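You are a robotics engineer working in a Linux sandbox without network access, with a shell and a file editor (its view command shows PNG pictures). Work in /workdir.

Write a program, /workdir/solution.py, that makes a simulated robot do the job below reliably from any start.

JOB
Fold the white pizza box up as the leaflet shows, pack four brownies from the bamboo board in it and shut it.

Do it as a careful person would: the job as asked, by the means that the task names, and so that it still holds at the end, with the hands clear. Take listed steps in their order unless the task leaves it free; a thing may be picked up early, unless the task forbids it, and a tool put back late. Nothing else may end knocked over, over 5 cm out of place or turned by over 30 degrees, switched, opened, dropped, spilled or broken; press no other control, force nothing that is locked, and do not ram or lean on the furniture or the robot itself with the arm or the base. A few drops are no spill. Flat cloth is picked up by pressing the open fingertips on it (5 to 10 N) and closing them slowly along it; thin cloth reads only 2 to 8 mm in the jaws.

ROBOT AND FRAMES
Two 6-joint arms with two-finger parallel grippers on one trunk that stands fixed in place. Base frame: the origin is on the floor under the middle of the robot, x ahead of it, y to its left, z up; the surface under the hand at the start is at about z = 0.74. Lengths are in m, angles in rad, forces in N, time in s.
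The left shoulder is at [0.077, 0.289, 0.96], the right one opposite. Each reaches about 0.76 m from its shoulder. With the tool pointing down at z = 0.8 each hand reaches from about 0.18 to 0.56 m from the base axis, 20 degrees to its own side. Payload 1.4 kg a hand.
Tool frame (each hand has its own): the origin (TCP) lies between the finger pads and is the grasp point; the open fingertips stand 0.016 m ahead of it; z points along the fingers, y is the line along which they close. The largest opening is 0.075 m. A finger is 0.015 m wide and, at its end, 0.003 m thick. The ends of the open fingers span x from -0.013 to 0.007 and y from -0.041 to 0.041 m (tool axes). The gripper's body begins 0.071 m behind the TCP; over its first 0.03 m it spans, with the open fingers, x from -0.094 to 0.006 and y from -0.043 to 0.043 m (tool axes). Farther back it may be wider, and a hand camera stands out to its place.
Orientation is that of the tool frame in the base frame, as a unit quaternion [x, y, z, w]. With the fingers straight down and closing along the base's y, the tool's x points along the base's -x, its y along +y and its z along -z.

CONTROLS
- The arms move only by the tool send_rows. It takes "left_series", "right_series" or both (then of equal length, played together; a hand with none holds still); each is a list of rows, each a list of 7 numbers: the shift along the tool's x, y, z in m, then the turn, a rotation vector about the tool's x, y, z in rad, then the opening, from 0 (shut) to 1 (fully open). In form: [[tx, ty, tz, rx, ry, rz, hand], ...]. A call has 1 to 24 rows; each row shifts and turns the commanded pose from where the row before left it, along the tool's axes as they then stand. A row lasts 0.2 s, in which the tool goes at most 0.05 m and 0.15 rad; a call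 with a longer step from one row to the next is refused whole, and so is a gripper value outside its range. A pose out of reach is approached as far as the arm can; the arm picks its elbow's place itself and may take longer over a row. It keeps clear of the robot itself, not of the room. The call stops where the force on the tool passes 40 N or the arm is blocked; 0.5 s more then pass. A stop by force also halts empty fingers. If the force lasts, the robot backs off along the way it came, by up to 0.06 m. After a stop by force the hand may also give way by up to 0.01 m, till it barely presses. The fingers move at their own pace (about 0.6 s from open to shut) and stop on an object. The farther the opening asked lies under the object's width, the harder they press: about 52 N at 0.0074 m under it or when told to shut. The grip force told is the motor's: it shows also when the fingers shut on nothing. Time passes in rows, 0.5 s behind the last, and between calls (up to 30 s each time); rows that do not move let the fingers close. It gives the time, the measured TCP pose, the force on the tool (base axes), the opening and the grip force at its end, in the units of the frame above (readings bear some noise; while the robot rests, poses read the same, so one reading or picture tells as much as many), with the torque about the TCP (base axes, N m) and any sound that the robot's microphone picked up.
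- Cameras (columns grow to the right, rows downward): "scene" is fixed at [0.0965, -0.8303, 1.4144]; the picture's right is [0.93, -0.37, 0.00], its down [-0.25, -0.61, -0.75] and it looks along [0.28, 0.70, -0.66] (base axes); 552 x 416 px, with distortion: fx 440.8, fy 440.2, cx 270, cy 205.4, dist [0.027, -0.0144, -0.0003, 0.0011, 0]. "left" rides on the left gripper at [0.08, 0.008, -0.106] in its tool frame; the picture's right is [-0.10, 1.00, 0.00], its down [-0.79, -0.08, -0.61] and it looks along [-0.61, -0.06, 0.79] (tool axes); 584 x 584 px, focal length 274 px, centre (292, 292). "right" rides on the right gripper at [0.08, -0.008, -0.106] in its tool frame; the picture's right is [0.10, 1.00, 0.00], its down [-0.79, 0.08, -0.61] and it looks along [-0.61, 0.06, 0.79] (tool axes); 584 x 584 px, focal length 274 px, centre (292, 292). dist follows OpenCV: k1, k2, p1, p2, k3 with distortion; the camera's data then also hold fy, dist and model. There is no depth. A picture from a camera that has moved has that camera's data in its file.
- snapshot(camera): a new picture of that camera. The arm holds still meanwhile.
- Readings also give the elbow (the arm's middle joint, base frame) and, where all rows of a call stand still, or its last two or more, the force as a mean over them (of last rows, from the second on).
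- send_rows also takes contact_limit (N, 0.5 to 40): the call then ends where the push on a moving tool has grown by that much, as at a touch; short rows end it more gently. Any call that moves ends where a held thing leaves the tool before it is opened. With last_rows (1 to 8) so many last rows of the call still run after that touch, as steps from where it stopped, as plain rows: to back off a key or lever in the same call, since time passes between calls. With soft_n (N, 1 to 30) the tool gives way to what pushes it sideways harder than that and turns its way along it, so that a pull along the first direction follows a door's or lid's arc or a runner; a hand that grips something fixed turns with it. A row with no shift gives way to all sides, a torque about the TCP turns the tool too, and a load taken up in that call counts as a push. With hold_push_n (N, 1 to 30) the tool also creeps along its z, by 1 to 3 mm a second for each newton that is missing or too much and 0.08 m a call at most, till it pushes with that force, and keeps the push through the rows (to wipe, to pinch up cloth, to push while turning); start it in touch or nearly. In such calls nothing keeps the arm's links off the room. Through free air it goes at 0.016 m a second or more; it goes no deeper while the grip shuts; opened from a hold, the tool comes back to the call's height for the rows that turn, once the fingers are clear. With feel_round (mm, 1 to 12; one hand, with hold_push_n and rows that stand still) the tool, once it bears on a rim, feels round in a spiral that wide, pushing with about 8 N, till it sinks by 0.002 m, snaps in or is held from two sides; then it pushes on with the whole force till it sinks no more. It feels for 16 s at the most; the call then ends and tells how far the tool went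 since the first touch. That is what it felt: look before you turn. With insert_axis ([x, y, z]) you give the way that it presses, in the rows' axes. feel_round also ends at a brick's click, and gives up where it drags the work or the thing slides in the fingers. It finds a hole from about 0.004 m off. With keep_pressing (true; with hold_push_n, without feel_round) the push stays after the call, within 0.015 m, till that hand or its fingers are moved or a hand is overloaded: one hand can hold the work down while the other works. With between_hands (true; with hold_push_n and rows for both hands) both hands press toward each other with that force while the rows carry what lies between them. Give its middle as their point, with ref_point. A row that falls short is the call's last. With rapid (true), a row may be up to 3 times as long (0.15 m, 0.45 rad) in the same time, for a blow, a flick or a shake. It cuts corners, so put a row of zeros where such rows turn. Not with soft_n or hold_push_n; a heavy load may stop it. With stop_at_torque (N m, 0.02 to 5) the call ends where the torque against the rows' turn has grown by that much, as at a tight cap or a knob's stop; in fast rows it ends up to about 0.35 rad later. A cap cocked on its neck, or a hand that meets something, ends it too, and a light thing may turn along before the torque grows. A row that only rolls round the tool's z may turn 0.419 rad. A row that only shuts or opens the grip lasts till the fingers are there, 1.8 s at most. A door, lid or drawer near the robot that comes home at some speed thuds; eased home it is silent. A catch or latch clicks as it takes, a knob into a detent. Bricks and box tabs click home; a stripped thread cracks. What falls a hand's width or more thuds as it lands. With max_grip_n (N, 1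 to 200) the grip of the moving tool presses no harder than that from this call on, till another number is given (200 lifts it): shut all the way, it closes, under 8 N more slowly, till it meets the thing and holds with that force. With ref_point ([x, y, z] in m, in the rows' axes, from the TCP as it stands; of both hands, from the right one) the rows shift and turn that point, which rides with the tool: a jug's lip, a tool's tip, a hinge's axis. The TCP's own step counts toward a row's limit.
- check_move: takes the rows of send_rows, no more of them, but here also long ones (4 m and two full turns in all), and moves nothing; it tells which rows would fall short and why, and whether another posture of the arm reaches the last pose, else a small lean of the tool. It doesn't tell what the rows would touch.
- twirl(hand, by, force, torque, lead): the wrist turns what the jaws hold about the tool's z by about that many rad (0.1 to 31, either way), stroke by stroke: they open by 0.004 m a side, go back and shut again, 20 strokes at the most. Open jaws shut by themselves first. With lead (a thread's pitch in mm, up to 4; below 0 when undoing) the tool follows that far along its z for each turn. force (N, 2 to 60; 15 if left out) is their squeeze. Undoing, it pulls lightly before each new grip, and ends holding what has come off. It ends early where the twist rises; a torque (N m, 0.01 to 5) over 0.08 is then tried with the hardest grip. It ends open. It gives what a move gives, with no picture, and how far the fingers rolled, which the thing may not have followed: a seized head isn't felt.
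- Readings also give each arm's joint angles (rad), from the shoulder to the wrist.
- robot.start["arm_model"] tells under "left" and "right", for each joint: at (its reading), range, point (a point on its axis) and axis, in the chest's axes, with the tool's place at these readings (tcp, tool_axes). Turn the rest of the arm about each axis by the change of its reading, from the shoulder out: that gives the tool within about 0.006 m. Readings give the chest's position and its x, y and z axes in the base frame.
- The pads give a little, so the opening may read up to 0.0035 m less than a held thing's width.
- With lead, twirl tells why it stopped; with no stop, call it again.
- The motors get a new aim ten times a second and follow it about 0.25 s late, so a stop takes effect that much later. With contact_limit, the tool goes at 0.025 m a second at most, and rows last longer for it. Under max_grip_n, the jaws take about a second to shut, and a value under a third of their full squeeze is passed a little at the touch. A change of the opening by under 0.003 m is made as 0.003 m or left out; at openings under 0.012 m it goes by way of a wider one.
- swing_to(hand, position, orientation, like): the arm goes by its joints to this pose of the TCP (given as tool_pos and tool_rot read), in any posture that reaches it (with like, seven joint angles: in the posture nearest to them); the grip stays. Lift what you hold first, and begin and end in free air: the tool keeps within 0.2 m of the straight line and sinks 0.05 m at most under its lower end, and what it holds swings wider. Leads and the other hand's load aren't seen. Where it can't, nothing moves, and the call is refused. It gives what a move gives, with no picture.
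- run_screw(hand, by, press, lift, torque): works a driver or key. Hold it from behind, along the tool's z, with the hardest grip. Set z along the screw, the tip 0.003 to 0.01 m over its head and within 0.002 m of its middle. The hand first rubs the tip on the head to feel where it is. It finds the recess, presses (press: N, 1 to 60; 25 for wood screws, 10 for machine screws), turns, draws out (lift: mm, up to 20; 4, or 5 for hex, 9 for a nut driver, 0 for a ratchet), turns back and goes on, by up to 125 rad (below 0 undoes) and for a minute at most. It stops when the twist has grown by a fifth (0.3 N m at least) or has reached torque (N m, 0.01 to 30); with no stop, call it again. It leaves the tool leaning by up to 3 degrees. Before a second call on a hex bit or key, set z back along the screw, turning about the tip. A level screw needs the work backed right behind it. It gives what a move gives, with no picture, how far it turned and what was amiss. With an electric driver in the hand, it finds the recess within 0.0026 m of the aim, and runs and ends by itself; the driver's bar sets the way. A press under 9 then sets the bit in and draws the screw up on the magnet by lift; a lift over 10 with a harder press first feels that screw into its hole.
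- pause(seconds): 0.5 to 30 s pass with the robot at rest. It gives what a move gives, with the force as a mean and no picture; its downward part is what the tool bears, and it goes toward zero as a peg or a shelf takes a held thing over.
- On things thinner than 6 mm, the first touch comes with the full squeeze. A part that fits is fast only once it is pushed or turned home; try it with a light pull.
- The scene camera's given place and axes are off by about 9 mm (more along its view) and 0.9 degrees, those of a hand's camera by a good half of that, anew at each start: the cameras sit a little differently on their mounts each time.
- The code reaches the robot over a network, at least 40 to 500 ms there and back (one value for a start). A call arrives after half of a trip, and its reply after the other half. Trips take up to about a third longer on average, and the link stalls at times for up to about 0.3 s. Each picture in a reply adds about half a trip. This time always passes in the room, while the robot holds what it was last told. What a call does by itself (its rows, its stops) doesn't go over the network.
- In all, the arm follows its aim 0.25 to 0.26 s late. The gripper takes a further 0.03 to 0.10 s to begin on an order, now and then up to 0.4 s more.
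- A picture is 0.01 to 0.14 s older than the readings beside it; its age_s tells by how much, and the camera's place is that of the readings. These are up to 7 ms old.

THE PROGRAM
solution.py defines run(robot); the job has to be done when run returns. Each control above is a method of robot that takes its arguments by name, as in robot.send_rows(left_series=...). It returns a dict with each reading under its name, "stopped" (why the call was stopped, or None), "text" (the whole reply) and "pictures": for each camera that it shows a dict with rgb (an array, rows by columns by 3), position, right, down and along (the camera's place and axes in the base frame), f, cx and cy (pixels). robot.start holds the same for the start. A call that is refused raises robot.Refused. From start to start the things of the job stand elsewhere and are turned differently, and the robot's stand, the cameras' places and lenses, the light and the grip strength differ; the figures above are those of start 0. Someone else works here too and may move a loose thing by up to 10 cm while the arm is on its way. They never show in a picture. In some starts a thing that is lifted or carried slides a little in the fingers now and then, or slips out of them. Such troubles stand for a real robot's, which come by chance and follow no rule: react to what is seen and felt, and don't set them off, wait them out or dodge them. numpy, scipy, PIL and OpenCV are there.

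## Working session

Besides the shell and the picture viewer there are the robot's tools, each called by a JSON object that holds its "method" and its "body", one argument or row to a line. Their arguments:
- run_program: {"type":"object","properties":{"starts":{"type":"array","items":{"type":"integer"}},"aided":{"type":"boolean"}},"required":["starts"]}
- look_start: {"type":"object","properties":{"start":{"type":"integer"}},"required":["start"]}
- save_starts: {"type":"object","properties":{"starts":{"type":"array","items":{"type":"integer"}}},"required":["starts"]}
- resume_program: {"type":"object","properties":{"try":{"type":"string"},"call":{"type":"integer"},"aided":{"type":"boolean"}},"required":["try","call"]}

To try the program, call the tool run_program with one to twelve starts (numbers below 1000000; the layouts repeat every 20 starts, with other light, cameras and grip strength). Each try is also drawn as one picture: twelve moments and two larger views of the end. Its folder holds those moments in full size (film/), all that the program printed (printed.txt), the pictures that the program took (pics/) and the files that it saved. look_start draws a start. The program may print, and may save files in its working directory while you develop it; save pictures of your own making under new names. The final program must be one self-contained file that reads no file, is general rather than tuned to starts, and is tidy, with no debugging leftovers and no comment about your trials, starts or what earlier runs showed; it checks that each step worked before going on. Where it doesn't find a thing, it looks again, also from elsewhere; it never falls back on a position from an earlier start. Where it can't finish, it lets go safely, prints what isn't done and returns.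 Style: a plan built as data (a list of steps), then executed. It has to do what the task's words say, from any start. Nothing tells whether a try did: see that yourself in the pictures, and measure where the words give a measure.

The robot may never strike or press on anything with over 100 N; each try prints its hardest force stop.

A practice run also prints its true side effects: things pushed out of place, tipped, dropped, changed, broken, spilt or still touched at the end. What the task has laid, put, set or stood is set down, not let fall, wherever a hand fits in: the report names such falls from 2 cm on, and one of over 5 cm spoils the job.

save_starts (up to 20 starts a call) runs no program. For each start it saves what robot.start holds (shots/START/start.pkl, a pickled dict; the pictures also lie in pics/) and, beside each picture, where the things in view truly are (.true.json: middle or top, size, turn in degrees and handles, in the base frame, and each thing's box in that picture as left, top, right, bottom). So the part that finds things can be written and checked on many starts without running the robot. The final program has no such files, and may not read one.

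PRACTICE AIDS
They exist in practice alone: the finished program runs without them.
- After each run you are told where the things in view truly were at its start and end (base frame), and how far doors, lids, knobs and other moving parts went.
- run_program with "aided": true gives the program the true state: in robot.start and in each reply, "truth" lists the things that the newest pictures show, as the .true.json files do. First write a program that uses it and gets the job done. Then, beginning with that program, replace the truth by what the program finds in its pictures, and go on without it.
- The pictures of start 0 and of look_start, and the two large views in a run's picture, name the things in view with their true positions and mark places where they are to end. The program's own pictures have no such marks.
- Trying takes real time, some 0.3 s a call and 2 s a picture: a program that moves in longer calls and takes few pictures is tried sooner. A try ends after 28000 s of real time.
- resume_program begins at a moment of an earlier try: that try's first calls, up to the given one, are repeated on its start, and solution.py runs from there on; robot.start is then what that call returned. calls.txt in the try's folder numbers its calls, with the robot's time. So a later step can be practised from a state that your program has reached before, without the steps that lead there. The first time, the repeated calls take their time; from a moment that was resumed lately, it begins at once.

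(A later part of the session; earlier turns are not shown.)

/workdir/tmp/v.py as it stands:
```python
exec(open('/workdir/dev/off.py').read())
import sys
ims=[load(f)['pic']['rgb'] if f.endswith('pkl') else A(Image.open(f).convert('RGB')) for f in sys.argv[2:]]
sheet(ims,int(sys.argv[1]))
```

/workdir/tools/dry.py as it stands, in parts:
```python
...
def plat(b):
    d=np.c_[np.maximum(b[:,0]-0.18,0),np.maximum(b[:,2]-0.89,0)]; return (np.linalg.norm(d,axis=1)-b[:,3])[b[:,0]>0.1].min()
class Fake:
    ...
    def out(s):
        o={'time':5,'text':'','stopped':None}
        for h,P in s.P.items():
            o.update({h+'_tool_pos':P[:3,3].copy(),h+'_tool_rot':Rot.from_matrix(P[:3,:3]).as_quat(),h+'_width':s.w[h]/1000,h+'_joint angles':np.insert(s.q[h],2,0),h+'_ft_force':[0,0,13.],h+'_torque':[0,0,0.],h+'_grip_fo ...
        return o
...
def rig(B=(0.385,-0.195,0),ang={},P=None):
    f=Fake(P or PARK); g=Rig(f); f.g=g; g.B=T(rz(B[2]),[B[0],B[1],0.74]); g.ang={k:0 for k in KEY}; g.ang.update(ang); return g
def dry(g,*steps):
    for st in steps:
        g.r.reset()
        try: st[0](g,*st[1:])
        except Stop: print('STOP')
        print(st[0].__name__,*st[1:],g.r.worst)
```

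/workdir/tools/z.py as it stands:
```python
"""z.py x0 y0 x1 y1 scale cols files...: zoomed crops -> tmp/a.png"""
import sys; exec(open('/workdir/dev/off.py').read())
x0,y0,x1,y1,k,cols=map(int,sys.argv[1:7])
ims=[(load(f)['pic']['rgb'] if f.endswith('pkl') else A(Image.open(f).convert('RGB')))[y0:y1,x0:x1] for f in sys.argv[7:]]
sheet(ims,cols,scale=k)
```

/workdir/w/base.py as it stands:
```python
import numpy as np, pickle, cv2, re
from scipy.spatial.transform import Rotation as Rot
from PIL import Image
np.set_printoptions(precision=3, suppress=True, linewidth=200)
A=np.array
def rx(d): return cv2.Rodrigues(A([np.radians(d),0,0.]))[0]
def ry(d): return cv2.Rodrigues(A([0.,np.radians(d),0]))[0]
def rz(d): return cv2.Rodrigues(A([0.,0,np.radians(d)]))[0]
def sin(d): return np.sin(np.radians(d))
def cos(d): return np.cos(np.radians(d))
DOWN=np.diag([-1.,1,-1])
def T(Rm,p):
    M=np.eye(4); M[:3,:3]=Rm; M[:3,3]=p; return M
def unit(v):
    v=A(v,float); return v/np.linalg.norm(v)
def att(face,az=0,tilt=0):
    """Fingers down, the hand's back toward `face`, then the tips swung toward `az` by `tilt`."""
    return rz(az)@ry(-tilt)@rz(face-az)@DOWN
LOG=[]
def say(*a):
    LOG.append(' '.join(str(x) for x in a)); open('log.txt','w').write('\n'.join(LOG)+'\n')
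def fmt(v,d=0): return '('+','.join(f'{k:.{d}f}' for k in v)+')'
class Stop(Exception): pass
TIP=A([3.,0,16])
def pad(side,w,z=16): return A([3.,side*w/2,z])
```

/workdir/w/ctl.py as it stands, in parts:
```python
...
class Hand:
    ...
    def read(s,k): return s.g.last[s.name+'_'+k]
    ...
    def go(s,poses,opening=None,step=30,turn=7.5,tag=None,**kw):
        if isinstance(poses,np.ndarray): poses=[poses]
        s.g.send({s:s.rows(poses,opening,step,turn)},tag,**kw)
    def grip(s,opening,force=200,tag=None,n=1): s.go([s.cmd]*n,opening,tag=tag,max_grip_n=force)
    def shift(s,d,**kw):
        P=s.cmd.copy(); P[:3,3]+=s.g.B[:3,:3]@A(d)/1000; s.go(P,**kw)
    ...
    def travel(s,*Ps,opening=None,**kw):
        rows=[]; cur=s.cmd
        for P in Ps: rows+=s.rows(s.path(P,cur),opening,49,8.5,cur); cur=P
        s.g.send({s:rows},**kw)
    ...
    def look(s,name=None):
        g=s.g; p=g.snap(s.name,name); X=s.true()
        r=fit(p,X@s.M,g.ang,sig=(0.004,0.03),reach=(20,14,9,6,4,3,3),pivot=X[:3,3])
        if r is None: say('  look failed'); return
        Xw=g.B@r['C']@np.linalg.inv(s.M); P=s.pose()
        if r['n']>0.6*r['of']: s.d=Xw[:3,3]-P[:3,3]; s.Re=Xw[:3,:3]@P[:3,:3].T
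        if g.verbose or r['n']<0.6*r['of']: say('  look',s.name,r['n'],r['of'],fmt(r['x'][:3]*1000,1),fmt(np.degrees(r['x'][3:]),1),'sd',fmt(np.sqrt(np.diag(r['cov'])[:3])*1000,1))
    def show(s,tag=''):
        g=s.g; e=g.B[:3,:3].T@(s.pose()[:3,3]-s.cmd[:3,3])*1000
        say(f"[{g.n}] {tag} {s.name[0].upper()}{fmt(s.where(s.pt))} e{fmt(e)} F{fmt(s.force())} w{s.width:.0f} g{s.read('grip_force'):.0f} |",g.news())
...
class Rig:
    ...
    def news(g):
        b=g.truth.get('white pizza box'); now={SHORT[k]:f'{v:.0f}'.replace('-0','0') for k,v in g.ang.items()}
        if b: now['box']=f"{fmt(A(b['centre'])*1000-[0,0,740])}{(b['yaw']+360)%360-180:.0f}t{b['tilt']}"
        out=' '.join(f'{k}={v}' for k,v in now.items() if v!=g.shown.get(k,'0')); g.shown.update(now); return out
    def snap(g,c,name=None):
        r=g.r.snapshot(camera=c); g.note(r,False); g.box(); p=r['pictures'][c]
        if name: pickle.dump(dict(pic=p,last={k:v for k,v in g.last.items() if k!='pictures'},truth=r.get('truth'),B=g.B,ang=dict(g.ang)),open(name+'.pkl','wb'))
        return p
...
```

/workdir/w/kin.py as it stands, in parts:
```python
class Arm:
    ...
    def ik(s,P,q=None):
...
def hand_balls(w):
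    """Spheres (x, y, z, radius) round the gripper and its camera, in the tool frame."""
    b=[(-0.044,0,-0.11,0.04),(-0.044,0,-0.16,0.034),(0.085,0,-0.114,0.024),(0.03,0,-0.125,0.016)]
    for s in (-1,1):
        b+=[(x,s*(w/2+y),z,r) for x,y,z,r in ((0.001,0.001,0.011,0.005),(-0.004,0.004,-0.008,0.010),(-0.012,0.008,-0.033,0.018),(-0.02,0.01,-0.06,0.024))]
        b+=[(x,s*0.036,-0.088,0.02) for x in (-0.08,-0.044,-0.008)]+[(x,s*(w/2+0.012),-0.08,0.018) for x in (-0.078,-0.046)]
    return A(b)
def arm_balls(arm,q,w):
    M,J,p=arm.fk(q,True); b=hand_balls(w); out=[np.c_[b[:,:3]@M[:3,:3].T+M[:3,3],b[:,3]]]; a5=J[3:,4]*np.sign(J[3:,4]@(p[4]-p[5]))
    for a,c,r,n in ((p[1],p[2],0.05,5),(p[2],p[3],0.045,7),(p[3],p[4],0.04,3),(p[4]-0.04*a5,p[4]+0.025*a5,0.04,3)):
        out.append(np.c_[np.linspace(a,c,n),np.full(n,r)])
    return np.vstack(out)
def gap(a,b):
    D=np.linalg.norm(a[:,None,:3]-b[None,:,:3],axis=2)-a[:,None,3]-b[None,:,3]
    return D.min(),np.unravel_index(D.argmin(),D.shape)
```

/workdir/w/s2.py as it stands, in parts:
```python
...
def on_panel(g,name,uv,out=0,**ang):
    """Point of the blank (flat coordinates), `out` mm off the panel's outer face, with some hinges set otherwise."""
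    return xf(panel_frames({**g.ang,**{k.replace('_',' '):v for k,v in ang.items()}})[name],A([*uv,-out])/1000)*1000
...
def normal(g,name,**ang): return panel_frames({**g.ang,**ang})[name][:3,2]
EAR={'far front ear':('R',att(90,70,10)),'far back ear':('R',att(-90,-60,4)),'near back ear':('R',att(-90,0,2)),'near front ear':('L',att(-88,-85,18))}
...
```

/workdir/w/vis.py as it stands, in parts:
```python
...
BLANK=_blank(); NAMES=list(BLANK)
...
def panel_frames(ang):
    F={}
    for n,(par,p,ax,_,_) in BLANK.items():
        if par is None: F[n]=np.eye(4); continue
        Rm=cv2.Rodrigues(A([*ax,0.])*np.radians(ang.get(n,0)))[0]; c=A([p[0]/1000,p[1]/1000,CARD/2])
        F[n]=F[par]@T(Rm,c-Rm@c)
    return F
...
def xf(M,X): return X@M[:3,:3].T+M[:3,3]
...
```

```bash
cd /workdir; cat w/vis.py; cat tools/d; ls tools dev
```

```text
CARD=0.0028
def _mirror(poly): return [(-u,v) for u,v in poly][::-1]
def _blank():
    """name: (parent, point on the crease, crease axis, outline, indices of outline edges that are creases); mm, flat."""
    side=[(86.5,-88.2),(135,-88.2),(135,88.2),(86.5,88.2)]
    fear=[(90.5,88.2),(133,88.2),(133,128.2),(123,148.2),(90.5,148.2)]
    bear=[(90.1,-88.2),(90.1,-144.2),(123,-144.2),(133,-124.2),(133,-88.2)]
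    wing=[(81.2,-145.8),(81.2,-307.6),(122.4,-291.3),(122.4,-190),(109,-165.5),(100.5,-155.4),(91.4,-148.8)]
    P={'base':(None,(0,0),(1,0),[(-86.5,-91.5),(86.5,-91.5),(86.5,91.5),(-86.5,91.5)],(0,1,2,3)),
       'far':('base',(86.5,0),(0,-1),side,(0,2,3)),
       'near':('base',(-86.5,0),(0,1),_mirror(side),(0,2,3)),
       'far front ear':('far',(0,88.2),(1,0),fear,(0,)),
       'near front ear':('near',(0,88.2),(1,0),_mirror(fear),(3,)),
       'far back ear':('far',(0,-88.2),(-1,0),bear,(4,)),
       'near back ear':('near',(0,-88.2),(-1,0),_mirror(bear),(4,)),
       'front':('base',(0,91.5),(1,0),[(-88.8,91.5),(88.8,91.5),(88.8,139.7),(-88.8,139.7)],(0,2)),
       'rim':('front',(0,139.7),(1,0),[(-84.6,139.7),(84.6,139.7),(84.6,146.5),(-84.6,146.5)],(0,2)),
       'inner':('rim',(0,146.5),(1,0),[(-84.6,146.5),(84.6,146.5),(81.2,192.8),(-81.2,192.8)],(0,2)),
       'back':('base',(0,-91.5),(-1,0),[(-86.5,-140),(86.5,-140),(86.5,-91.5),(-86.5,-91.5)],(0,2)),
       'lid':('back',(0,-140),(-1,0),[(-81.2,-313.4),(81.2,-313.4),(81.2,-140),(-81.2,-140)],(0,1,2,3)),
       'far wing':('lid',(81.2,0),(0,-1),wing,(0,)),
       'near wing':('lid',(-81.2,0),(0,1),_mirror(wing),(5,)),
       'flap':('lid',(0,-313.4),(-1,0),[(-66,-353.3),(66,-353.3),(77.7,-313.4),(-77.7,-313.4)],(2,))}
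    return P
BLANK=_blank(); NAMES=list(BLANK)
EXTRA=[('inner',[(-31,192.8),(31,192.8)][::-1]),('inner',[(64,195.6),(32,195.6)]),('inner',[(-32,195.6),(-64,195.6)]),('inner',[(81.2,192.8),(66,192.8)]),('inner',[(-66,192.8),(-81.2,192.8)])]
for sg in (1,-1):
    a,b=sorted((sg*29.7,sg*66))
    EXTRA+=[('base',[(b,82.7),(a,82.7)]),('base',[(a,87),(b,87)]),('base',[(a,82.7),(a,87)]),('base',[(b,87),(b,82.7)])]
def panel_frames(ang):
    F={}
    for n,(par,p,ax,_,_) in BLANK.items():
        if par is None: F[n]=np.eye(4); continue
        Rm=cv2.Rodrigues(A([*ax,0.])*np.radians(ang.get(n,0)))[0]; c=A([p[0]/1000,p[1]/1000,CARD/2])
        F[n]=F[par]@T(Rm,c-Rm@c)
    return F
def _samples(step=3.0):
    pts=[];nrm=[];own=[];seg=[]
    segs=[(n,poly[i],poly[(i+1)%len(poly)]) for n,(_,_,_,poly,cr) in BLANK.items() for i in range(len(poly)) if i not in cr]+[(n,*e) for n,e in EXTRA]
    for j,(n,a,b) in enumerate(segs):
        a=A(a,float);b=A(b,float);L=np.linalg.norm(b-a);k=max(1,int((L-3)/step));d=(b-a)/L
        for t in (np.arange(k)+.5)/k:
            pts.append(a+d*(1.5+t*(L-3)));nrm.append([d[1],-d[0]]);own.append(NAMES.index(n));seg.append(j)
    return A(pts)/1000,A(nrm),A(own),A(seg),segs
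S_PT,S_N,S_OWN,S_SEG,SEGS=_samples()
def cam_pose(p): return T(np.linalg.qr(A([p['right'],p['down'],p['along']]).T)[0]*np.sign(np.diag(np.linalg.qr(A([p['right'],p['down'],p['along']]).T)[1])),p['position'])
def to_pixels(p,X):
    x=X[...,0]/X[...,2]; y=X[...,1]/X[...,2]
    if p.get('dist') is not None:
        k1,k2,p1,p2,k3=p['dist']; r=np.minimum(x*x+y*y,1.5); q=1+k1*r+k2*r*r+k3*r**3
        x,y=x*q+2*p1*x*y+p2*(r+2*x*x),y*q+p1*(r+2*y*y)+2*p2*x*y
    return np.stack([p['f']*x+p['cx']-.5,p.get('fy',p['f'])*y+p['cy']-.5],-1)
def xf(M,X): return X@M[:3,:3].T+M[:3,3]
def ray_hits(F,eye,X,grow=0.0):
    """For each panel: ray parameter (1 at X) where eye->X crosses it, nan where it does not."""
    out=np.full((len(NAMES),len(X)),np.nan)
    for i,n in enumerate(NAMES):
        Mi=np.linalg.inv(F[n]); e=xf(Mi,eye); d=xf(Mi,X)-e
        t=(CARD/2-e[2])/np.where(np.abs(d[:,2])<1e-9,1e-9,d[:,2]); q=e[:2]+t[:,None]*d[:,:2]
        poly=A(BLANK[n][3])/1000; ed=np.roll(poly,-1,0)-poly; ed/=np.linalg.norm(ed,axis=1)[:,None]
        ins=((ed[None,:,0]*(q[:,None,1]-poly[None,:,1])-ed[None,:,1]*(q[:,None,0]-poly[None,:,0]))>-grow).all(1)&(t>0)
        out[i,ins]=t[ins]
    return out
def edge_points(C,ang):
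    """Outline samples on the faces that look at the camera C (box frame): points, outward steps, seen?, over card?"""
    F=panel_frames(ang); eye=C[:3,3]; X=np.zeros((len(S_PT),3)); N=X.copy(); face=np.zeros(len(X))
    for i,n in enumerate(NAMES):
        m=S_OWN==i; e=xf(np.linalg.inv(F[n]),eye); z=CARD if e[2]>CARD/2 else 0.
        X[m]=xf(F[n],np.c_[S_PT[m],np.full(m.sum(),z)]); N[m]=np.c_[S_N[m],np.zeros(m.sum())]@F[n][:3,:3].T
        face[m]=abs(e[2]-z)/np.linalg.norm(X[m]-eye,axis=1)
    dist=np.linalg.norm(X-eye,axis=1)
    h=ray_hits(F,eye,X,0.001); h[S_OWN,np.arange(len(X))]=np.nan
    seen=~((h-1)*dist<-0.001).any(0)&(face>0.12)
    h=ray_hits(F,eye,X+N*0.003); h[S_OWN,np.arange(len(X))]=np.nan
    return X,N,seen,np.isfinite(h).any(0),F
def ancestors(n):
    return [] if n is None or n=='base' else [n]+ancestors(BLANK[n][0])
def prepare(p):
    rgb=cv2.GaussianBlur(p['rgb'].astype(np.float32),(0,0),0.7)
    p['blue']=np.log(rgb[...,2]+12); p['chroma']=np.log((rgb[...,2]+6)/(rgb[...,0]+6))
    v=rgb.max(2); p['dark']=cv2.dilate(cv2.morphologyEx((v<0.30*np.percentile(v,90)).astype(np.uint8),cv2.MORPH_OPEN,np.ones((6,6),np.uint8)),np.ones((7,7),np.uint8)).astype(np.float32)
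def look(im,uv): return cv2.remap(im,uv[...,0].astype(np.float32),uv[...,1].astype(np.float32),cv2.INTER_LINEAR,borderMode=cv2.BORDER_REPLICATE)
def fit(p,C0,ang0,free={},sig=(0.012,0.06),reach=(28,20,14,9,6,4,3,3),pivot=None,debug=False):
    """Camera pose in the box frame (and the hinge angles in free: name -> sigma) from the card's outline."""
    if 'blue' not in p: prepare(p)
    C=C0.copy(); ang=dict(ang0); H,W=p['blue'].shape; fr=list(free); x=np.zeros(6+len(fr))
    prior=1/A([sig[0]]*3+[sig[1]]*3+[np.radians(free[k]) for k in fr]); pivot=C0[:3,3] if pivot is None else pivot
    for R_ in reach:
        X,N,seen,over,F=edge_points(C,ang); Ci=np.linalg.inv(C); Xc=xf(Ci,X)
        uv=to_pixels(p,Xc); 
        tan=to_pixels(p,xf(Ci,X+1e-4*A([F[NAMES[o]][:3,:3]@[-n[1],n[0],0] for o,n in zip(S_OWN,S_N)])))-uv
        n2=np.c_[tan[:,1],-tan[:,0]]; n2/=np.linalg.norm(n2,axis=1)[:,None]+1e-12
        n2*=np.sign(((to_pixels(p,xf(Ci,X+1e-4*N))-uv)*n2).sum(1))[:,None]
        ok=seen&(Xc[:,2]>0.03)&(uv>3).all(1)&(uv[:,0]<W-4)&(uv[:,1]<H-4)
        i=np.flatnonzero(ok)
        if len(i)<10: return None
        s=np.arange(-R_-1,R_+1.01,0.5); line=uv[i,None]+s[None,:,None]*n2[i,None]
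        t2=np.c_[-n2[i,1],n2[i,0]][:,None]
        b=(look(p['blue'],line)+look(p['blue'],line+t2*1.5)+look(p['blue'],line-t2*1.5))/3; g=(b[:,:-4]-b[:,4:]); dk=look(p['dark'],line)[:,2:-2]>0; s=s[2:-2]
        g=np.where(dk,0,g); sc=np.minimum(g,0.35+0.1*g)*np.exp(-0.5*(s/(R_*0.9))**2)
        k=np.clip(sc.argmax(1),1,len(s)-2); r=np.arange(len(i))
        den=g[r,k-1]-2*g[r,k]+g[r,k+1]; off=s[k]+np.clip(0.5*(g[r,k-1]-g[r,k+1])/np.where(den<-1e-6,den,-1),-1,1)*0.5
        good=(g[r,k]>0.08)&~dk[r,k-1]&~dk[r,k+1]&(k>1)&(k<len(s)-2); w0=good*np.where(over[i],0.4,1.)
        z=Xc[i,2]; gp=np.c_[n2[i]*p['f']/z[:,None],-(n2[i]*Xc[i,:2]).sum(1)*p['f']/z**2]@C[:3,:3].T
        J=[-gp,-np.cross(X[i]-pivot-x[:3],gp)]
        for kname in fr:
            par,pp,ax=BLANK[kname][:3]; a3=F[kname][:3,:3]@[*ax,0]; c=xf(F[kname],A([pp[0]/1000,pp[1]/1000,CARD/2]))
            m=A([kname in ancestors(n) for n in NAMES])[S_OWN[i]]
            J.append((m*(np.cross(a3,X[i]-c)*gp).sum(1))[:,None])
        J=np.hstack(J); dx=np.zeros(len(x))
        for it in range(6):
            res=off-J@dx; c=max(0.7,R_/3*0.75**it); w=w0/(1+(res/c)**2)**2*0.25/max(1,c/1.0)**2
            Hm=J.T@(J*w[:,None])+np.diag(prior**2); dx=np.linalg.solve(Hm,J.T@(w*off)-prior**2*x)
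        x+=dx; Rm=cv2.Rodrigues(x[3:6])[0]; C=T(Rm@C0[:3,:3],pivot+x[:3]+Rm@(C0[:3,3]-pivot))
        for j,kname in enumerate(fr): ang[kname]=ang0.get(kname,0)+np.degrees(x[6+j])
    res=off-J@dx; inl=good&(np.abs(res)<1.5); vis=~dk[:,len(s)//2]
    return dict(C=C,ang=ang,n=int(inl.sum()),of=int(vis.sum()),rms=float(np.sqrt(np.mean(res[inl]**2))) if inl.any() else 9,cov=np.linalg.inv(Hm),i=i,res=res,good=good,inl=inl,scale=z/p['f'],uv=uv[i],x=x)
def overlay(p,C,ang,r=None,k=2):
    im=cv2.resize(p['rgb'],None,fx=k,fy=k,interpolation=cv2.INTER_CUBIC)
    X,N,seen,over,F=edge_points(C,ang); Xc=xf(np.linalg.inv(C),X); uv=to_pixels(p,Xc)
    col={} if r is None else dict(zip(r['i'],r['inl']))
    for j in np.flatnonzero(seen&(Xc[:,2]>0.02)):
        if np.abs(uv[j]).max()<2000: cv2.circle(im,tuple(np.round((uv[j]+.5)*k-.5).astype(int).tolist()),1,(0,200,0) if col.get(j) else (255,0,0),-1)
    return im
APEX=A([0.0065,0.0014,0.013])
def find_apex(p,guess,half=36,k=4):
    x0,y0=int(guess[0])-half,int(guess[1])-half
    im=cv2.resize(cv2.GaussianBlur(p['rgb'][y0:y0+2*half+20,x0:x0+2*half,0].astype(np.float32),(0,0),0.6),None,fx=k,fy=k,interpolation=cv2.INTER_CUBIC)
    lo,hi=np.percentile(im,3),np.percentile(im,70)
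    m=cv2.morphologyEx((im<lo+0.36*(hi-lo)).astype(np.uint8),cv2.MORPH_OPEN,cv2.getStructuringElement(cv2.MORPH_ELLIPSE,(3*k+1,3*k+1)))
    n,lab=cv2.connectedComponents(m); cnt=np.bincount(lab[-1],minlength=n); cnt[0]=0
    if cnt.max()==0: return None
    ys,xs=np.nonzero(lab==cnt.argmax()); top=ys.min()
    if top<2: return None
    return A([xs[ys<top+1.5*k].mean()+.5,top])/k-.5+[x0,y0]
def ray(p,uv): return A([(uv[0]+.5-p['cx'])/p['f'],(uv[1]+.5-p['cy'])/p['f'],1.])
def calibrate_mount(p,P,width):
    """Camera in the tool frame, from where the open fingertips show."""
    M=np.linalg.inv(P)@cam_pose(p); tips=A([APEX*[1,s,1]+[0,s*width/2,0] for s in (-1,1)])
    uv=[find_apex(p,g) for g in to_pixels(p,xf(np.linalg.inv(M),tips))]
    if uv[0] is None or uv[1] is None: return None
    r=[M[:3,:3]@ray(p,q) for q in uv]
    lam,res=np.linalg.lstsq(np.c_[-r[0],r[1]],tips[1]-tips[0],rcond=None)[:2]
    pos=(tips[0]-lam[0]*r[0]+tips[1]-lam[1]*r[1])/2
    return T(M[:3,:3],pos),pos-M[:3,3],np.sqrt(res.sum()),uv
#!/bin/bash
# tools/d "ang dict" : dry-run of the STEPS in solution.py
cd /workdir; python3 - <<P
exec(open('tools/dry.py').read())
exec(open('solution.py').read().strip().split('\n')[-1])
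g=rig(${2:-HOME},ang=$1)
dry(g,*STEPS)
P
dev:
base0.py
ctl0.py
e1.py
e10.py
e11.py
e12.py
e13.py
e14.py
e15.py
e16.py
e2.py
e3.py
e4.py
e5.py
e6.py
e7.py
e8.py
e9.py
errs.py
geo_fit.py
kin0.py
kp.py
model0.py
off.py
rect.py
s9_clamp.py
tail.py
vis0.py

tools:
balls.py
d
dry.py
z.py
```

View /workdir/runs/046_start0/film.png

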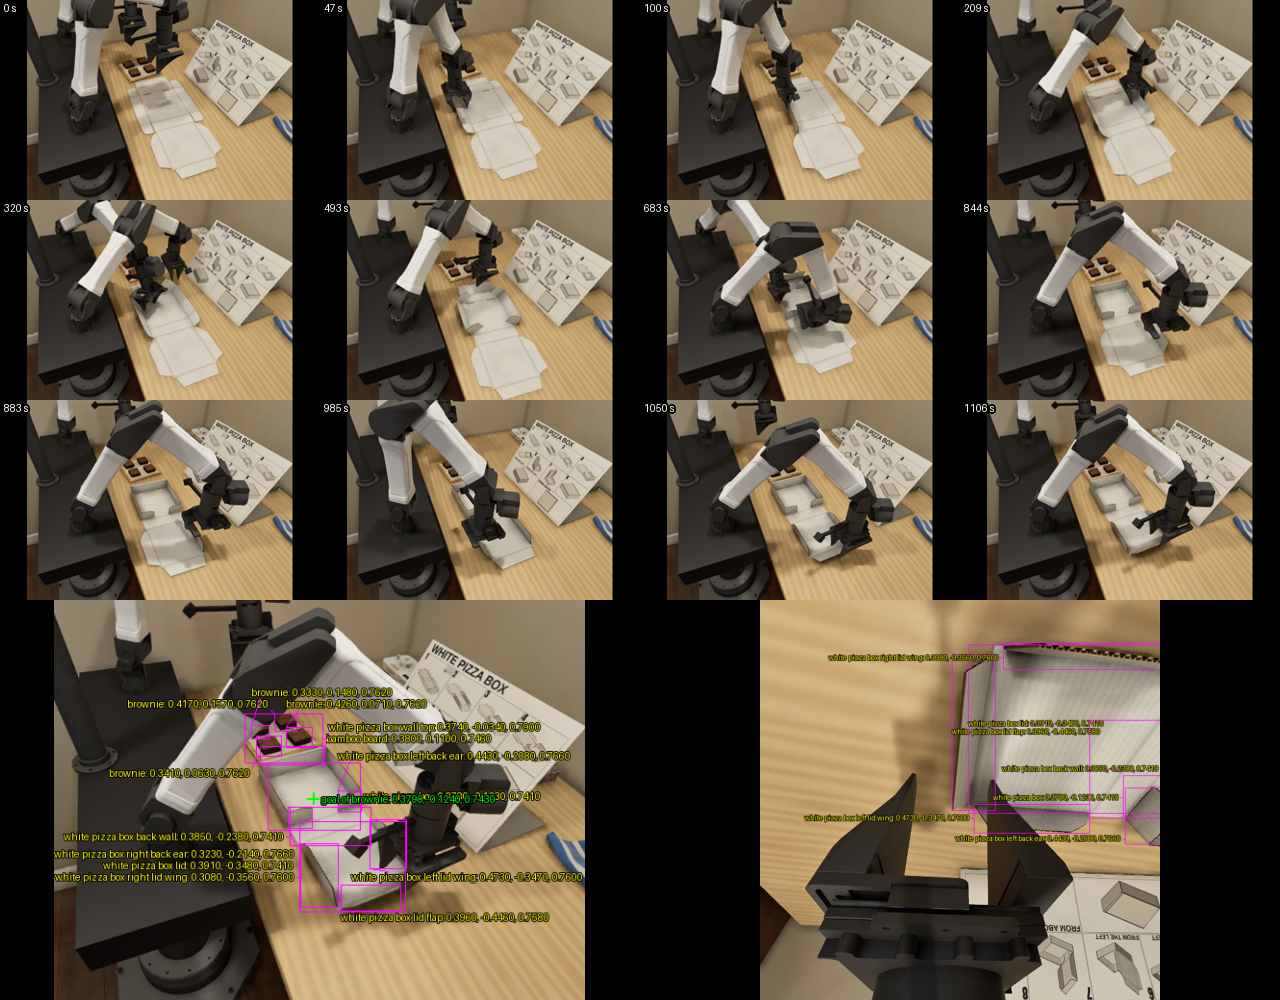

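```bash
cd /workdir; cat tools/dry.py; cat dev/off.py; ls runs/046_start0 runs/046_start0/film; tail -3 runs/046_start0/calls.txt
```

```text
"""Dry run: kinematic stand-in for the robot; prints joint margin, hand-hand gap, platform gap per call."""
import glob
for f in ['w/base.py','w/model.py','w/kin.py','w/vis.py','w/ctl.py']+sorted(glob.glob('w/s*.py')): exec(open(f).read())
ARM={h:Arm(MODEL[h],CHEST) for h in ('left','right')}
def say(*a):
    if VERB or a[0] in('unreachable',): print(*a)
VERB=False
def plat(b):
    d=np.c_[np.maximum(b[:,0]-0.18,0),np.maximum(b[:,2]-0.89,0)]; return (np.linalg.norm(d,axis=1)-b[:,3])[b[:,0]>0.1].min()
class Fake:
    def __init__(s,P):
        s.P={k:v.copy() for k,v in P.items()}; s.w={'left':75,'right':75}; s.q={h:ARM[h].ik(P[h])[0] for h in P}; s.start=s.out(); s.reset()
    def reset(s): s.worst={}
    def out(s):
        o={'time':5,'text':'','stopped':None}
        for h,P in s.P.items():
            o.update({h+'_tool_pos':P[:3,3].copy(),h+'_tool_rot':Rot.from_matrix(P[:3,:3]).as_quat(),h+'_width':s.w[h]/1000,h+'_joint angles':np.insert(s.q[h],2,0),h+'_ft_force':[0,0,13.],h+'_torque':[0,0,0.],h+'_grip_force':0})
        return o
    def pause(s,**k): return s.out()
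    def swing_to(s,**k): return s.out()
    def snapshot(s,camera): return dict(s.out(),pictures={camera:None})
    def low(s,k,v,info):
        if v<s.worst.get(k,(9e9,))[0]: s.worst[k]=(round(float(v)),info)
    def send_rows(s,left_series=None,right_series=None,**kw):
        ser={h:r for h,r in (('left',left_series),('right',right_series)) if r}
        for i in range(len(next(iter(ser.values())))):
            for h,r in ser.items():
                s.P[h]=s.P[h]@T(Rot.from_rotvec(r[i][3:6]).as_matrix(),r[i][:3]); s.w[h]=r[i][6]*75
                q,m=ARM[h].ik(s.P[h],s.q[h])
                if m>-8: s.q[h]=q
                s.low(h[0]+'q',np.degrees(m),(s.g.n,'j',int(np.minimum(q-ARM[h].rng[:,0],ARM[h].rng[:,1]-q).argmin())))
                s.low(h[0]+'plat',plat(arm_balls(ARM[h],s.q[h],s.w[h]/1000))*1000,s.g.n)
            d,ij=gap(*[arm_balls(ARM[h],s.q[h],s.w[h]/1000) for h in ('left','right')]); s.low('gap',d*1000,(s.g.n,*map(int,ij)))
        return s.out()
Hand.look=lambda s,*a,**k:None
Hand.show=lambda s,tag='':None
def rig(B=(0.385,-0.195,0),ang={},P=None):
    f=Fake(P or PARK); g=Rig(f); f.g=g; g.B=T(rz(B[2]),[B[0],B[1],0.74]); g.ang={k:0 for k in KEY}; g.ang.update(ang); return g
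def dry(g,*steps):
    for st in steps:
        g.r.reset()
        try: st[0](g,*st[1:])
        except Stop: print('STOP')
        print(st[0].__name__,*st[1:],g.r.worst)
exec(open('/workdir/dev/base0.py').read()); exec(open('/workdir/dev/kin0.py').read())
S0=pickle.load(open('/workdir/shots/0/start.pkl','rb'))
ARM={h:Arm(S0['arm_model'][h],S0['chest position']) for h in ('left','right')}
def tip(Rm,p): return T(Rm,A(p)-Rm@A([0,0,0.016]))
exec(open('/workdir/dev/vis0.py').read())
def load(f): return pickle.load(open(f,'rb'))
def sheet(ims,cols,name='tmp/a.png',scale=1):
    h=max(i.shape[0] for i in ims); w=max(i.shape[1] for i in ims); rows=-(-len(ims)//cols)
    W=np.zeros((h*rows,w*cols,3),np.uint8)
    for i,m in enumerate(ims): W[(i//cols)*h:(i//cols)*h+m.shape[0],(i%cols)*w:(i%cols)*w+m.shape[1]]=m
    if scale!=1: W=cv2.resize(W,None,fx=scale,fy=scale,interpolation=cv2.INTER_AREA if scale<1 else cv2.INTER_CUBIC)
    Image.fromarray(W).save('/workdir/'+name)
runs/046_start0:
calls.txt
end.pkl
film
film.png
log.txt
pics
printed.txt
solution.py
states.pkl

runs/046_start0/film:
00_0s.png
01_47s.png
02_100s.png
03_209s.png
04_320s.png
05_493s.png
06_683s.png
07_844s.png
08_883s.png
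09_985s.png
10_1050s.png
11_1106s.png
759 1105.0 s send_rows
760 1106.3 s send_rows
761 1106.3 s snapshot
```

View /workdir/start0/pics/000_scene.png

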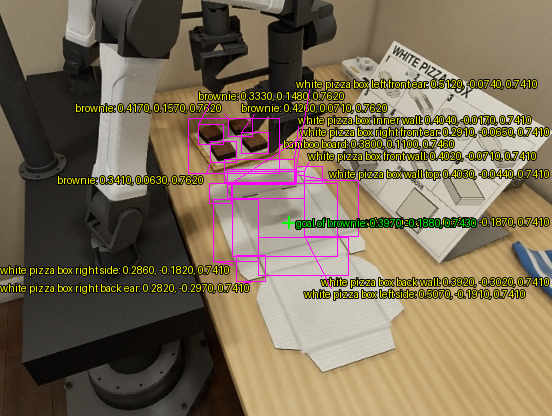

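```bash
cd /workdir; cat > w/s5.py <<'E'
def front_pose(g,deg=0,dz=0,F=0,dv=0,u=-30):
    E=A([0,92.9,0]); Q=rx(-deg); return g.L.at(Q@att(0,0,22),E+Q@(A([u,88.1,15+dz])-E)+[0,dv,0],TIP,[0,0,-F])
def hold_front(g):
    h=g.L; g.snap('scene'); h.travel(front_pose(g,0,70),opening=34,max_grip_n=200); h.look(); h.go(front_pose(g),step=15); h.grip(0,20,tag='pinch')
def drag(g,to):
    h=g.L; g.B=T(rz(to[2]),[to[0],to[1],0.74]); h.go(front_pose(g),step=8,turn=2,tag='drag'); g.snap('scene'); h.show()
def drop_front(g):
    h=g.L; h.go([h.cmd]*2,30,max_grip_n=200); h.shift([0,0,75],tag='up')
def lift_lid(g,top=(68,52)):
    L,R=g.L,g.R; g.snap('scene')
    def at(t,out=3): 
        b,l=A(top)*t; p=on_panel(g,'lid',(0,-288),out,back=b,lid=l); p[2]=max(p[2],35); return R.at(att(0,90,np.interp(b+l,[70,120],[72,45])),p)
    R.travel(R.at(att(0,90,30),[0,-370,110]),R.at(att(0,90,72),[0,-360,40]),opening=0,max_grip_n=10)
    L.go([front_pose(g,d) for d in (5,10,15)],turn=3,tag='tilt'); g.snap('scene','l0'); say(g.news())
    R.go(R.at(att(0,90,72),[0,-280,35]),step=15,tag='under')
    L.go([front_pose(g,d) for d in (10,5,0)]+[front_pose(g,0,0,4)],turn=3,tag='level'); g.snap('scene','l1'); say(g.news())
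    for ts in ((.15,.2,.25,.3,.4,.5),(.6,.7,.8,.9,1)): R.go([at(t) for t in ts],step=15,tag='lift'); g.snap('scene','l2'); say(g.news())
    R.go([at(t) for t in (.9,.8,.7,.6,.5)]+[at(.45,25)],step=20,tag='off'); g.snap('scene','l3'); say(g.news())
def shut(g,s=50):
    L,R=g.L,g.R; g.snap('scene'); b0,l0=g.ang['back'],g.ang['lid']; Lm=att(0,-90,40); nose=A([3,-2,16])
    L.travel(L.at(Lm,[0,130,110],nose),opening=0,max_grip_n=10); L.look(); L.go([L.at(Lm,[0,104,30],nose),L.at(Lm,[0,94,25],nose)],step=10,tag='stop')
    def at(b,l,t,w,out=1.5,F=None):
        F=max(0,min(l-l0,13+0.38*(l-13)))*7/s if F is None else F
        return R.at(att(0,90,t),on_panel(g,'lid',(0,-140-s),out,back=b,lid=l),pad(1,w+3),F*normal(g,'lid',back=b,lid=l))
    R.travel(at(b0,l0,78,0,50),opening=0); R.go(at(b0,l0,78,0),step=10,tag='behind')
    def leg(*P,**kw): R.go([at(*p) for p in P],[p[3] for p in P],step=8,turn=4,max_grip_n=200,**kw); g.snap('scene'); say(g.news())
    mix=lambda a,b,n:np.linspace(a,b,n+1)[1:]
    leg(*mix((b0,l0,78,0),(67,44,60,0),4),tag='push')
    leg(*mix((67,44,60,0),(90,54,50,40),4),tag='push')
    leg(*mix((90,54,50,40),(91,68,40,61),3),tag='push'); g.snap('scene','c0'); g.snap('left','c1'); g.snap('right','c2')
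E
./b "(hold_front,),(drag,(0.38,-0.16,0)),(lift_lid,),(drop_front,),(shut,)"; tools/d "{'far':89,'near':89,'front':90,'rim':80,'inner':99,'back':33,'lid':25}" "(0.38,-0.155,0)"; python3 tools/z.py 0 0 552 416 0.6 4 shots/{1,2,3,4,5,6,7,8}/pics/000_scene.png; ls shots/1/pics
```

```text
hold_front {'lq': (22, (5, 'j', 3)), 'lplat': (21, 6), 'gap': (124, (5, 39, 20))}
drag (0.38, -0.16, 0) {'lq': (53, (8, 'j', 3)), 'lplat': (21, 8), 'gap': (140, (8, 39, 20))}
unreachable right (0.383,-0.538,0.864) (-41,66,35,100,68,-45) -0.20447661235817338
STOP
lift_lid {}
drop_front {'lq': (40, (12, 'j', 3)), 'lplat': (21, 11), 'gap': (118, (12, 39, 20))}
unreachable right (0.383,-0.378,0.785) (-33,90,42,118,35,-72) -0.5179668968261868
STOP
shut {'lq': (44, (14, 'j', 3)), 'lplat': (43, 14), 'gap': (141, (14, 39, 20))}
000_left.json
000_left.png
000_left.true.json
000_right.json
000_right.png
000_right.true.json
000_scene.json
000_scene.png
000_scene.true.jsonTraceback (most recent call last):
  File "/workdir/tools/z.py", line 3, in <module>
    x0,y0,x1,y1,k,cols=map(int,sys.argv[1:7])
    ^^^^^^^^^^^^^^^^^^
ValueError: invalid literal for int() with base 10: '0.6'
```

```bash
cd /workdir; cat > tmp/r.py <<'E'
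exec(open('tools/dry.py').read())
def card_pts(ang,B):
    F=panel_frames(ang); out=[]
    for n,(_,_,_,poly,_) in BLANK.items():
        poly=A(poly,float); lo,hi=poly.min(0),poly.max(0); G=np.stack(np.meshgrid(np.linspace(lo[0],hi[0],int((hi[0]-lo[0])/6)+2),np.linspace(lo[1],hi[1],int((hi[1]-lo[1])/6)+2)),-1).reshape(-1,2)
        G=G[[cv2.pointPolygonTest(poly.astype(np.float32),tuple(map(float,q)),True)>-.1 for q in G]]
        out.append(xf(B@F[n],np.c_[G,np.full(len(G),1.4)]/1000))
    P=np.vstack(out); return np.c_[P,np.full(len(P),0.0014)]
TRAY={'far':89,'near':89,'front':90,'rim':80,'inner':99,'far wing':88,'near wing':88,'flap':55,**{e:90 for e in EAR}}
def test(h,P,w,C):
    q,m=h.arm.ik(P); b=arm_balls(h.arm,q,w/1000); hb=hand_balls(w/1000); keep=np.r_[hb[:,2]<-0.02,np.ones(len(b)-len(hb),bool)]
    return np.degrees(m),plat(b)*1000,gap(b[keep],C)[0]*1000,((b[keep,2]-b[keep,3]).min()-0.74)*1000
E
cat > tmp/r1.py <<'E'
exec(open('tmp/r.py').read())
g=rig((0.38,-0.155,0),TRAY); R=g.R
for name,b,l,s in (('under',8,6,148),('behind',33,25,50),('behind',42,30,50),('behind',42,30,80)):
    g.ang.update(back=b,lid=l); C=card_pts(g.ang,g.B); print(name,b,l,s)
    res=[]
    for u in (-60,0,50):
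      for az in (0,20,40,55,70,90):
        for t in (45,55,65,75):
          for df in (-90,-45,0,45,90,180):
            P=R.at(att(az+df,az,t),on_panel(g,'lid',(u,-140-s),3)); r=test(R,P,0,C); res.append((min(r[0],r[1]-5,r[2],r[3]-5),u,az,t,df,*np.round(r)))
    for r in sorted(res)[::-1][:7]: print('  ',A(r).round().astype(int))
E
python3 tmp/r1.py; python3 tmp/v.py 4 shots/{1,2,3,4,5,6,7,8}/pics/000_scene.png
```

```text
under 8 6 148
   [ 13  50  20  45  45  34 102  13  60]
   [ 8 50  0 45 90 13 59  8 51]
   [ 8 50  0 55 45 23 49  8 43]
   [ 8 50 20 55 45 30 63  8 43]
   [ 8  0  0 45  0 27 26  8 50]
   [ 3  0  0 55  0 19 22  3 23]
   [  2 -60  90  55 180   3  43   2  10]
behind 33 25 50
   [ 15  50  70  75 -90  16  51  15  40]
   [ 15   0  70  75 -90  18  55  15  33]
   [ 13   0  55  75 -90  13  37  13  40]
   [  9  50  55  75 -90  13  65   9  40]
   [  7  50  70  65 -90  24  59   7  59]
   [  7   0  70  65 -90  25  59   7  59]
   [  7   0  40  75 -90  17  18   7  40]
behind 42 30 50
   [ 21 -60  70  65 180  31  36  21  29]
   [ 20  50  70  65 180  25  61  20  29]
   [ 20   0  70  65 180  27  64  20  29]
   [ 18  50  70  65 -90  24  63  18  71]
   [ 18   0  70  65 -90  25  59  18  71]
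   [ 17   0  70  75 -90  17  56  24  49]
   [ 17   0  55  65 -90  23  41  17  71]
behind 42 30 80
   [ 26 -60  70  65 180  32  36  26  57]
   [ 26   0  70  65 180  27  67  26  57]
   [ 25  50  70  65 180  25  64  26  57]
   [ 21 -60  70  55 180  38  41  21  79]
   [ 21  50  70  55 180  34  70  21  79]
   [ 21   0  70  55 180  35  74  21  79]
   [ 19 -60  90  55 180  19  69  27  79]
```

```bash
cd /workdir; python3 - <<'E'
s=open('w/s5.py').read()
s=s.replace("return R.at(att(0,90,np.interp(b+l,[70,120],[72,45])),p)","return R.at(Rm,p,A([7,0,16]))")
s=s.replace("L,R=g.L,g.R; g.snap('scene')\n    def at(t,out=3): ","L,R=g.L,g.R; g.snap('scene'); Rm=att(-105,75,45)\n    def at(t,out=1):")
s=s.replace("R.travel(R.at(att(0,90,30),[0,-370,110]),R.at(att(0,90,72),[0,-360,40]),opening=0,max_grip_n=10)","R.travel(R.at(att(-90,75,20),[0,-350,110]),R.at(Rm,[0,-335,38]),opening=0,max_grip_n=10)")
s=s.replace("R.at(att(0,90,72),[0,-280,35])","R.at(Rm,[0,-283,35])")
s=s.replace("return R.at(att(0,90,t),on_panel","az=np.interp(t,[45,72],[90,65]); return R.at(att(az-90,az,t),on_panel")
s=s.replace("R.travel(at(b0,l0,78,0,50),opening=0); R.go(at(b0,l0,78,0),step=10,tag='behind')","P=at(b0,l0,72,0); R.travel(R.at(att(-25,65,30),[-20,-300,150]),P@T(np.eye(3),[0,0,-0.05]),opening=0); R.go(P,step=10,tag='behind')")
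s=s.replace("mix((b0,l0,78,0)","mix((b0,l0,72,0)")
open('w/s5.py','w').write(s)
E
./b "(hold_front,),(drag,(0.38,-0.155,0)),(lift_lid,),(drop_front,),(shut,)"; tools/d "{'far':89,'near':89,'front':90,'rim':80,'inner':99,'back':33,'lid':25}" "(0.38,-0.155,0)";  ./b "(hold_front,),(drag,(0.38,-0.155,0)),(lift_lid,),(drop_front,),(shut,)" 046 163
```

```text
hold_front {'lq': (22, (5, 'j', 3)), 'lplat': (21, 6), 'gap': (124, (5, 39, 20))}
drag (0.38, -0.155, 0) {'lq': (54, (8, 'j', 3)), 'lplat': (21, 8), 'gap': (145, (8, 39, 20))}
lift_lid {'rq': (11, (11, 'j', 3)), 'rplat': (46, 11), 'gap': (47, (19, 39, 4)), 'lq': (54, (15, 'j', 3)), 'lplat': (19, 15)}
drop_front {'lq': (41, (24, 'j', 3)), 'lplat': (19, 24), 'gap': (219, (24, 2, 22))}
shut {'lq': (44, (26, 'j', 3)), 'lplat': (39, 26), 'gap': (144, (34, 4, 13)), 'rq': (17, (28, 'j', 3)), 'rplat': (29, 28)}
resume 046_start0 760
```

View /workdir/tmp/a.png

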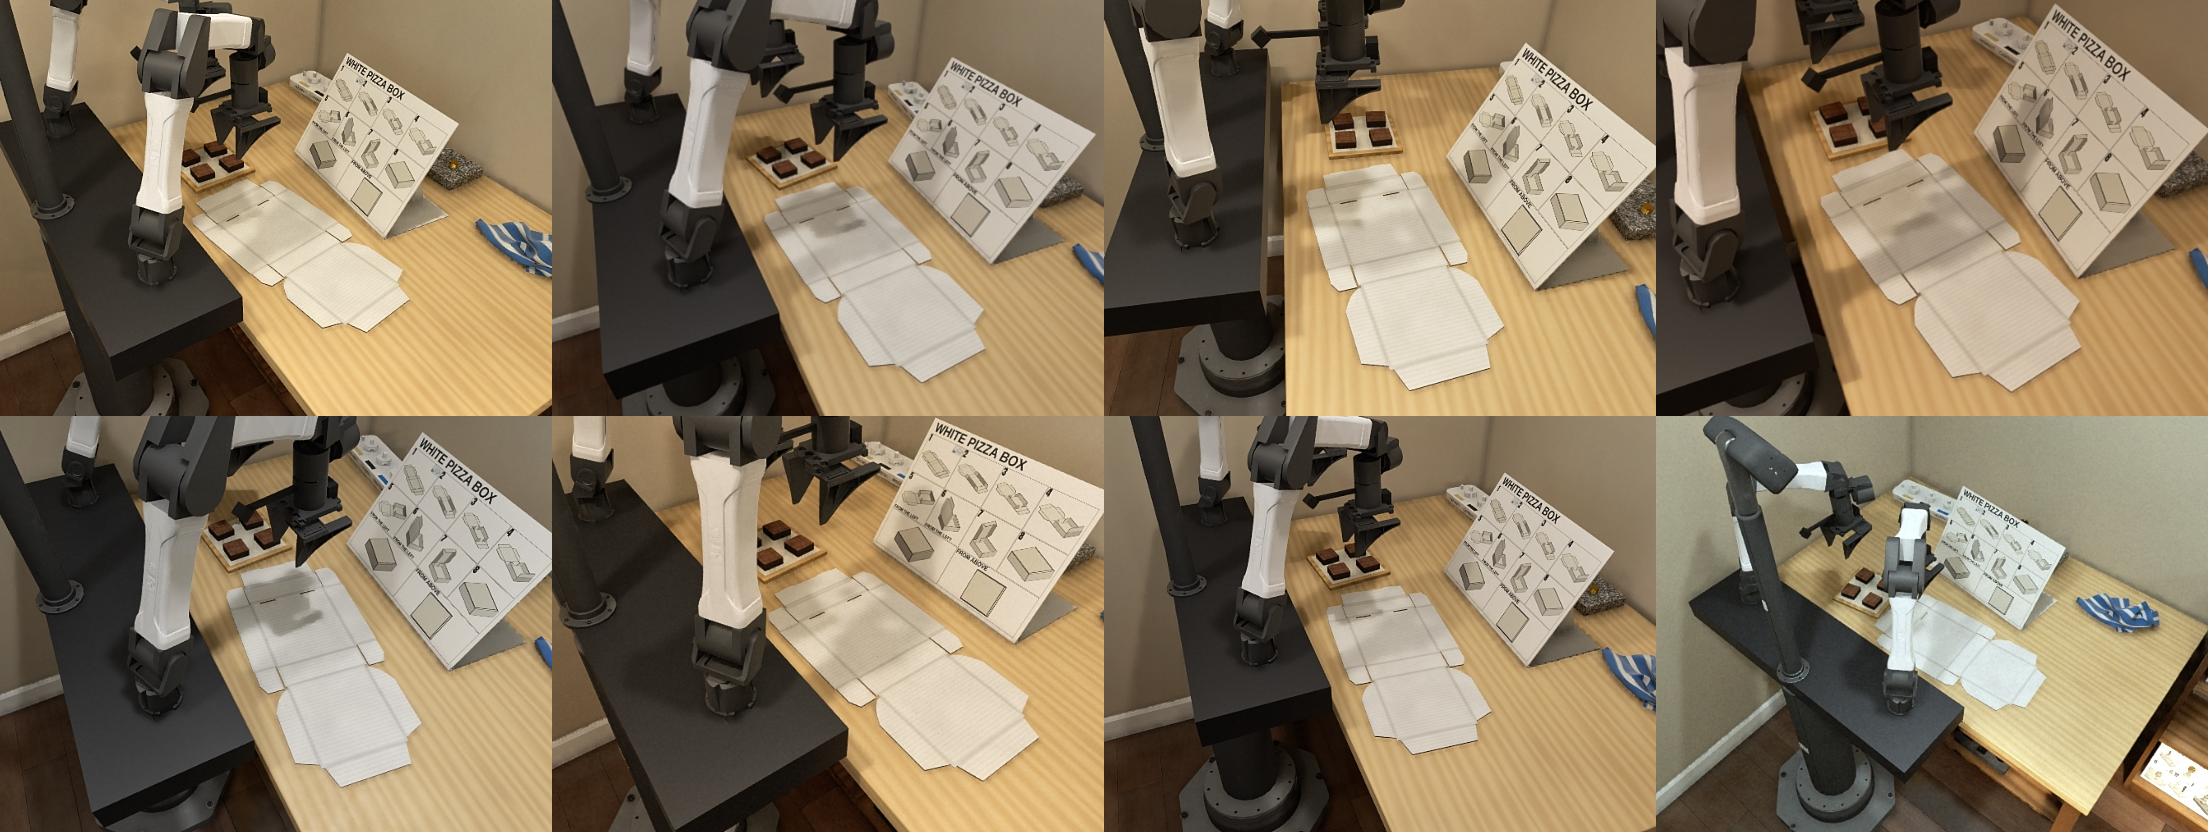

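{"method": "resume_program", "body": {
  "try": "046_start0",
  "call": 760,
  "aided": true
}}

```text
start 0: the program crashed; ended at 1108 s after 3 calls; force stops 0; side effects: none; picture: runs/047_start0/film.png
truly, at the start (base frame, m): white pizza box middle [0.397, -0.187, 0.741], turned 178.0 degrees; brownie middle [0.341, 0.063, 0.762], turned -86.0 degrees; white pizza box inside top [0.397, -0.188, 0.743], turned 178.0 degrees; brownie middle [0.426, 0.071, 0.762], turned -81.0 degrees; brownie middle [0.417, 0.157, 0.762], turned -88.0 degrees; brownie middle [0.333, 0.148, 0.762], turned -79.0 degrees; bamboo board middle [0.38, 0.11, 0.746], turned -83.0 degrees; white pizza box right side middle [0.286, -0.182, 0.741], turned to 0.0 degrees (shut 90.0, open 0.0); white pizza box front wall middle [0.402, -0.071, 0.741], turned to -0.0 degrees (shut 90.0, open 0.0); white pizza box right front ear middle [0.291, -0.065, 0.741], turned to -0.0 degrees (shut 90.0, open 0.0); white pizza box back wall middle [0.392, -0.302, 0.741], turned to -0.0 degrees (shut 90.0, open 0.0); white pizza box wall top middle [0.403, -0.044, 0.741], turned to -0.0 degrees (shut 90.0, open 0.0); white pizza box right back ear middle [0.282, -0.297, 0.741], turned to 0.0 degrees (shut 90.0, open 0.0); white pizza box left side middle [0.507, -0.191, 0.741], turned to 0.0 degrees (shut 90.0, open 0.0); white pizza box inner wall middle [0.404, -0.017, 0.741], turned to 0.0 degrees (shut 90.0, open 0.0); white pizza box left front ear middle [0.512, -0.074, 0.741], turned to -0.0 degrees (shut 90.0, open 0.0)
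truly, at the end (base frame, m): white pizza box middle [0.378, -0.123, 0.741], turned -177.0 degrees; brownie middle [0.341, 0.063, 0.762], turned -86.0 degrees; white pizza box inside top [0.379, -0.124, 0.743], turned -177.0 degrees; brownie middle [0.426, 0.071, 0.762], turned -81.0 degrees; brownie middle [0.417, 0.157, 0.762], turned -88.0 degrees; brownie middle [0.333, 0.148, 0.762], turned -79.0 degrees; white pizza box lid flap middle [0.396, -0.446, 0.758], turned to 55.0 degrees (shut 90.0, open 0.0); white pizza box lid middle [0.391, -0.348, 0.741], turned to -0.0 degrees (shut 90.0, open 0.0); white pizza box left lid wing middle [0.473, -0.347, 0.76], turned to 89.5 degrees (shut 90.0, open 0.0); white pizza box right lid wing middle [0.308, -0.356, 0.76], turned to 86.8 degrees (shut 90.0, open 0.0); bamboo board middle [0.38, 0.11, 0.746], turned -83.0 degrees; white pizza box back wall middle [0.385, -0.238, 0.741], turned to 0.0 degrees (shut 90.0, open 0.0); white pizza box left back ear middle [0.443, -0.208, 0.766], turned to 89.3 degrees (shut 90.0, open 0.0); white pizza box right back ear middle [0.323, -0.214, 0.766], turned to 90.1 degrees (shut 90.0, open 0.0); white pizza box wall top middle [0.374, -0.034, 0.79], turned to 79.5 degrees (shut 90.0, open 0.0); white pizza box right front ear middle [0.316, -0.038, 0.766], turned to 89.9 degrees (shut 90.0, open 0.0)
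truly, parts that move: white pizza box right side turns from 90 (shut) to 0 (open) degrees: 0 at the start, 0 to 103.5 on the way, 88.6 at the end; white pizza box front wall turns from 90 (shut) to 0 (open) degrees: -0 at the start, -0.2 to 90.5 on the way, 89.5 at the end; white pizza box right front ear turns from 90 (shut) to 0 (open) degrees: -0 at the start, -0 to 164 on the way, 89.9 at the end; white pizza box back wall turns from 90 (shut) to 0 (open) degrees: -0 at the start, -0.2 to 0.8 on the way, 0 at the end; white pizza box wall top turns from 90 (shut) to 0 (open) degrees: -0 at the start, -0 to 80.9 on the way, 79.5 at the end; white pizza box right back ear turns from 90 (shut) to 0 (open) degrees: 0 at the start, 0 to 172 on the way, 90.1 at the end; white pizza box left side turns from 90 (shut) to 0 (open) degrees: 0 at the start, 0 to 102.9 on the way, 88.6 at the end; white pizza box inner wall turns from 90 (shut) to 0 (open) degrees: 0 at the start, 0 to 112.9 on the way, 99.4 at the end
Traceback (most recent call last):
  File "solution.py", line 348, in run
    g.keep(); say('==',step[0].__name__,*step[1:],f'@{g.n}'); step[0](g,*step[1:])
                                                              ~~~~~~~^^^^^^^^^^^^^
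  File "solution.py", line 519, in hold_front
    h=g.L; g.snap('scene'); h.travel(front_pose(g,0,70),opening=34,max_grip_n=200); h.look(); h.go(front_pose(g),step=15); h.grip(0,20,tag='pinch')
                                     ~~~~~~~~~~^^^^^^^^
  File "solution.py", line 517, in front_pose
    E=A([0,92.9,0]); Q=rx(-deg); return g.L.at(Q@att(0,0,22),E+Q@(A([u,88.1,15+dz])-E)+[0,dv,0],TIP,[0,0,-F])
                                        ~~~~~~^^^^^^^^^^^^^^^^^^^^^^^^^^^^^^^^^^^^^^^^^^^^^^^^^^^^^^^^^^^^^^^
  File "solution.py", line 238, in at
    X=s.g.B@T(Rm,(A(p)-Rm@pt)/1000); P=T(s.Re.T@X[:3,:3],X[:3,3]-s.d); s.pt=pt
      ^^^^^
AttributeError: 'Rig' object has no attribute 'B'
```

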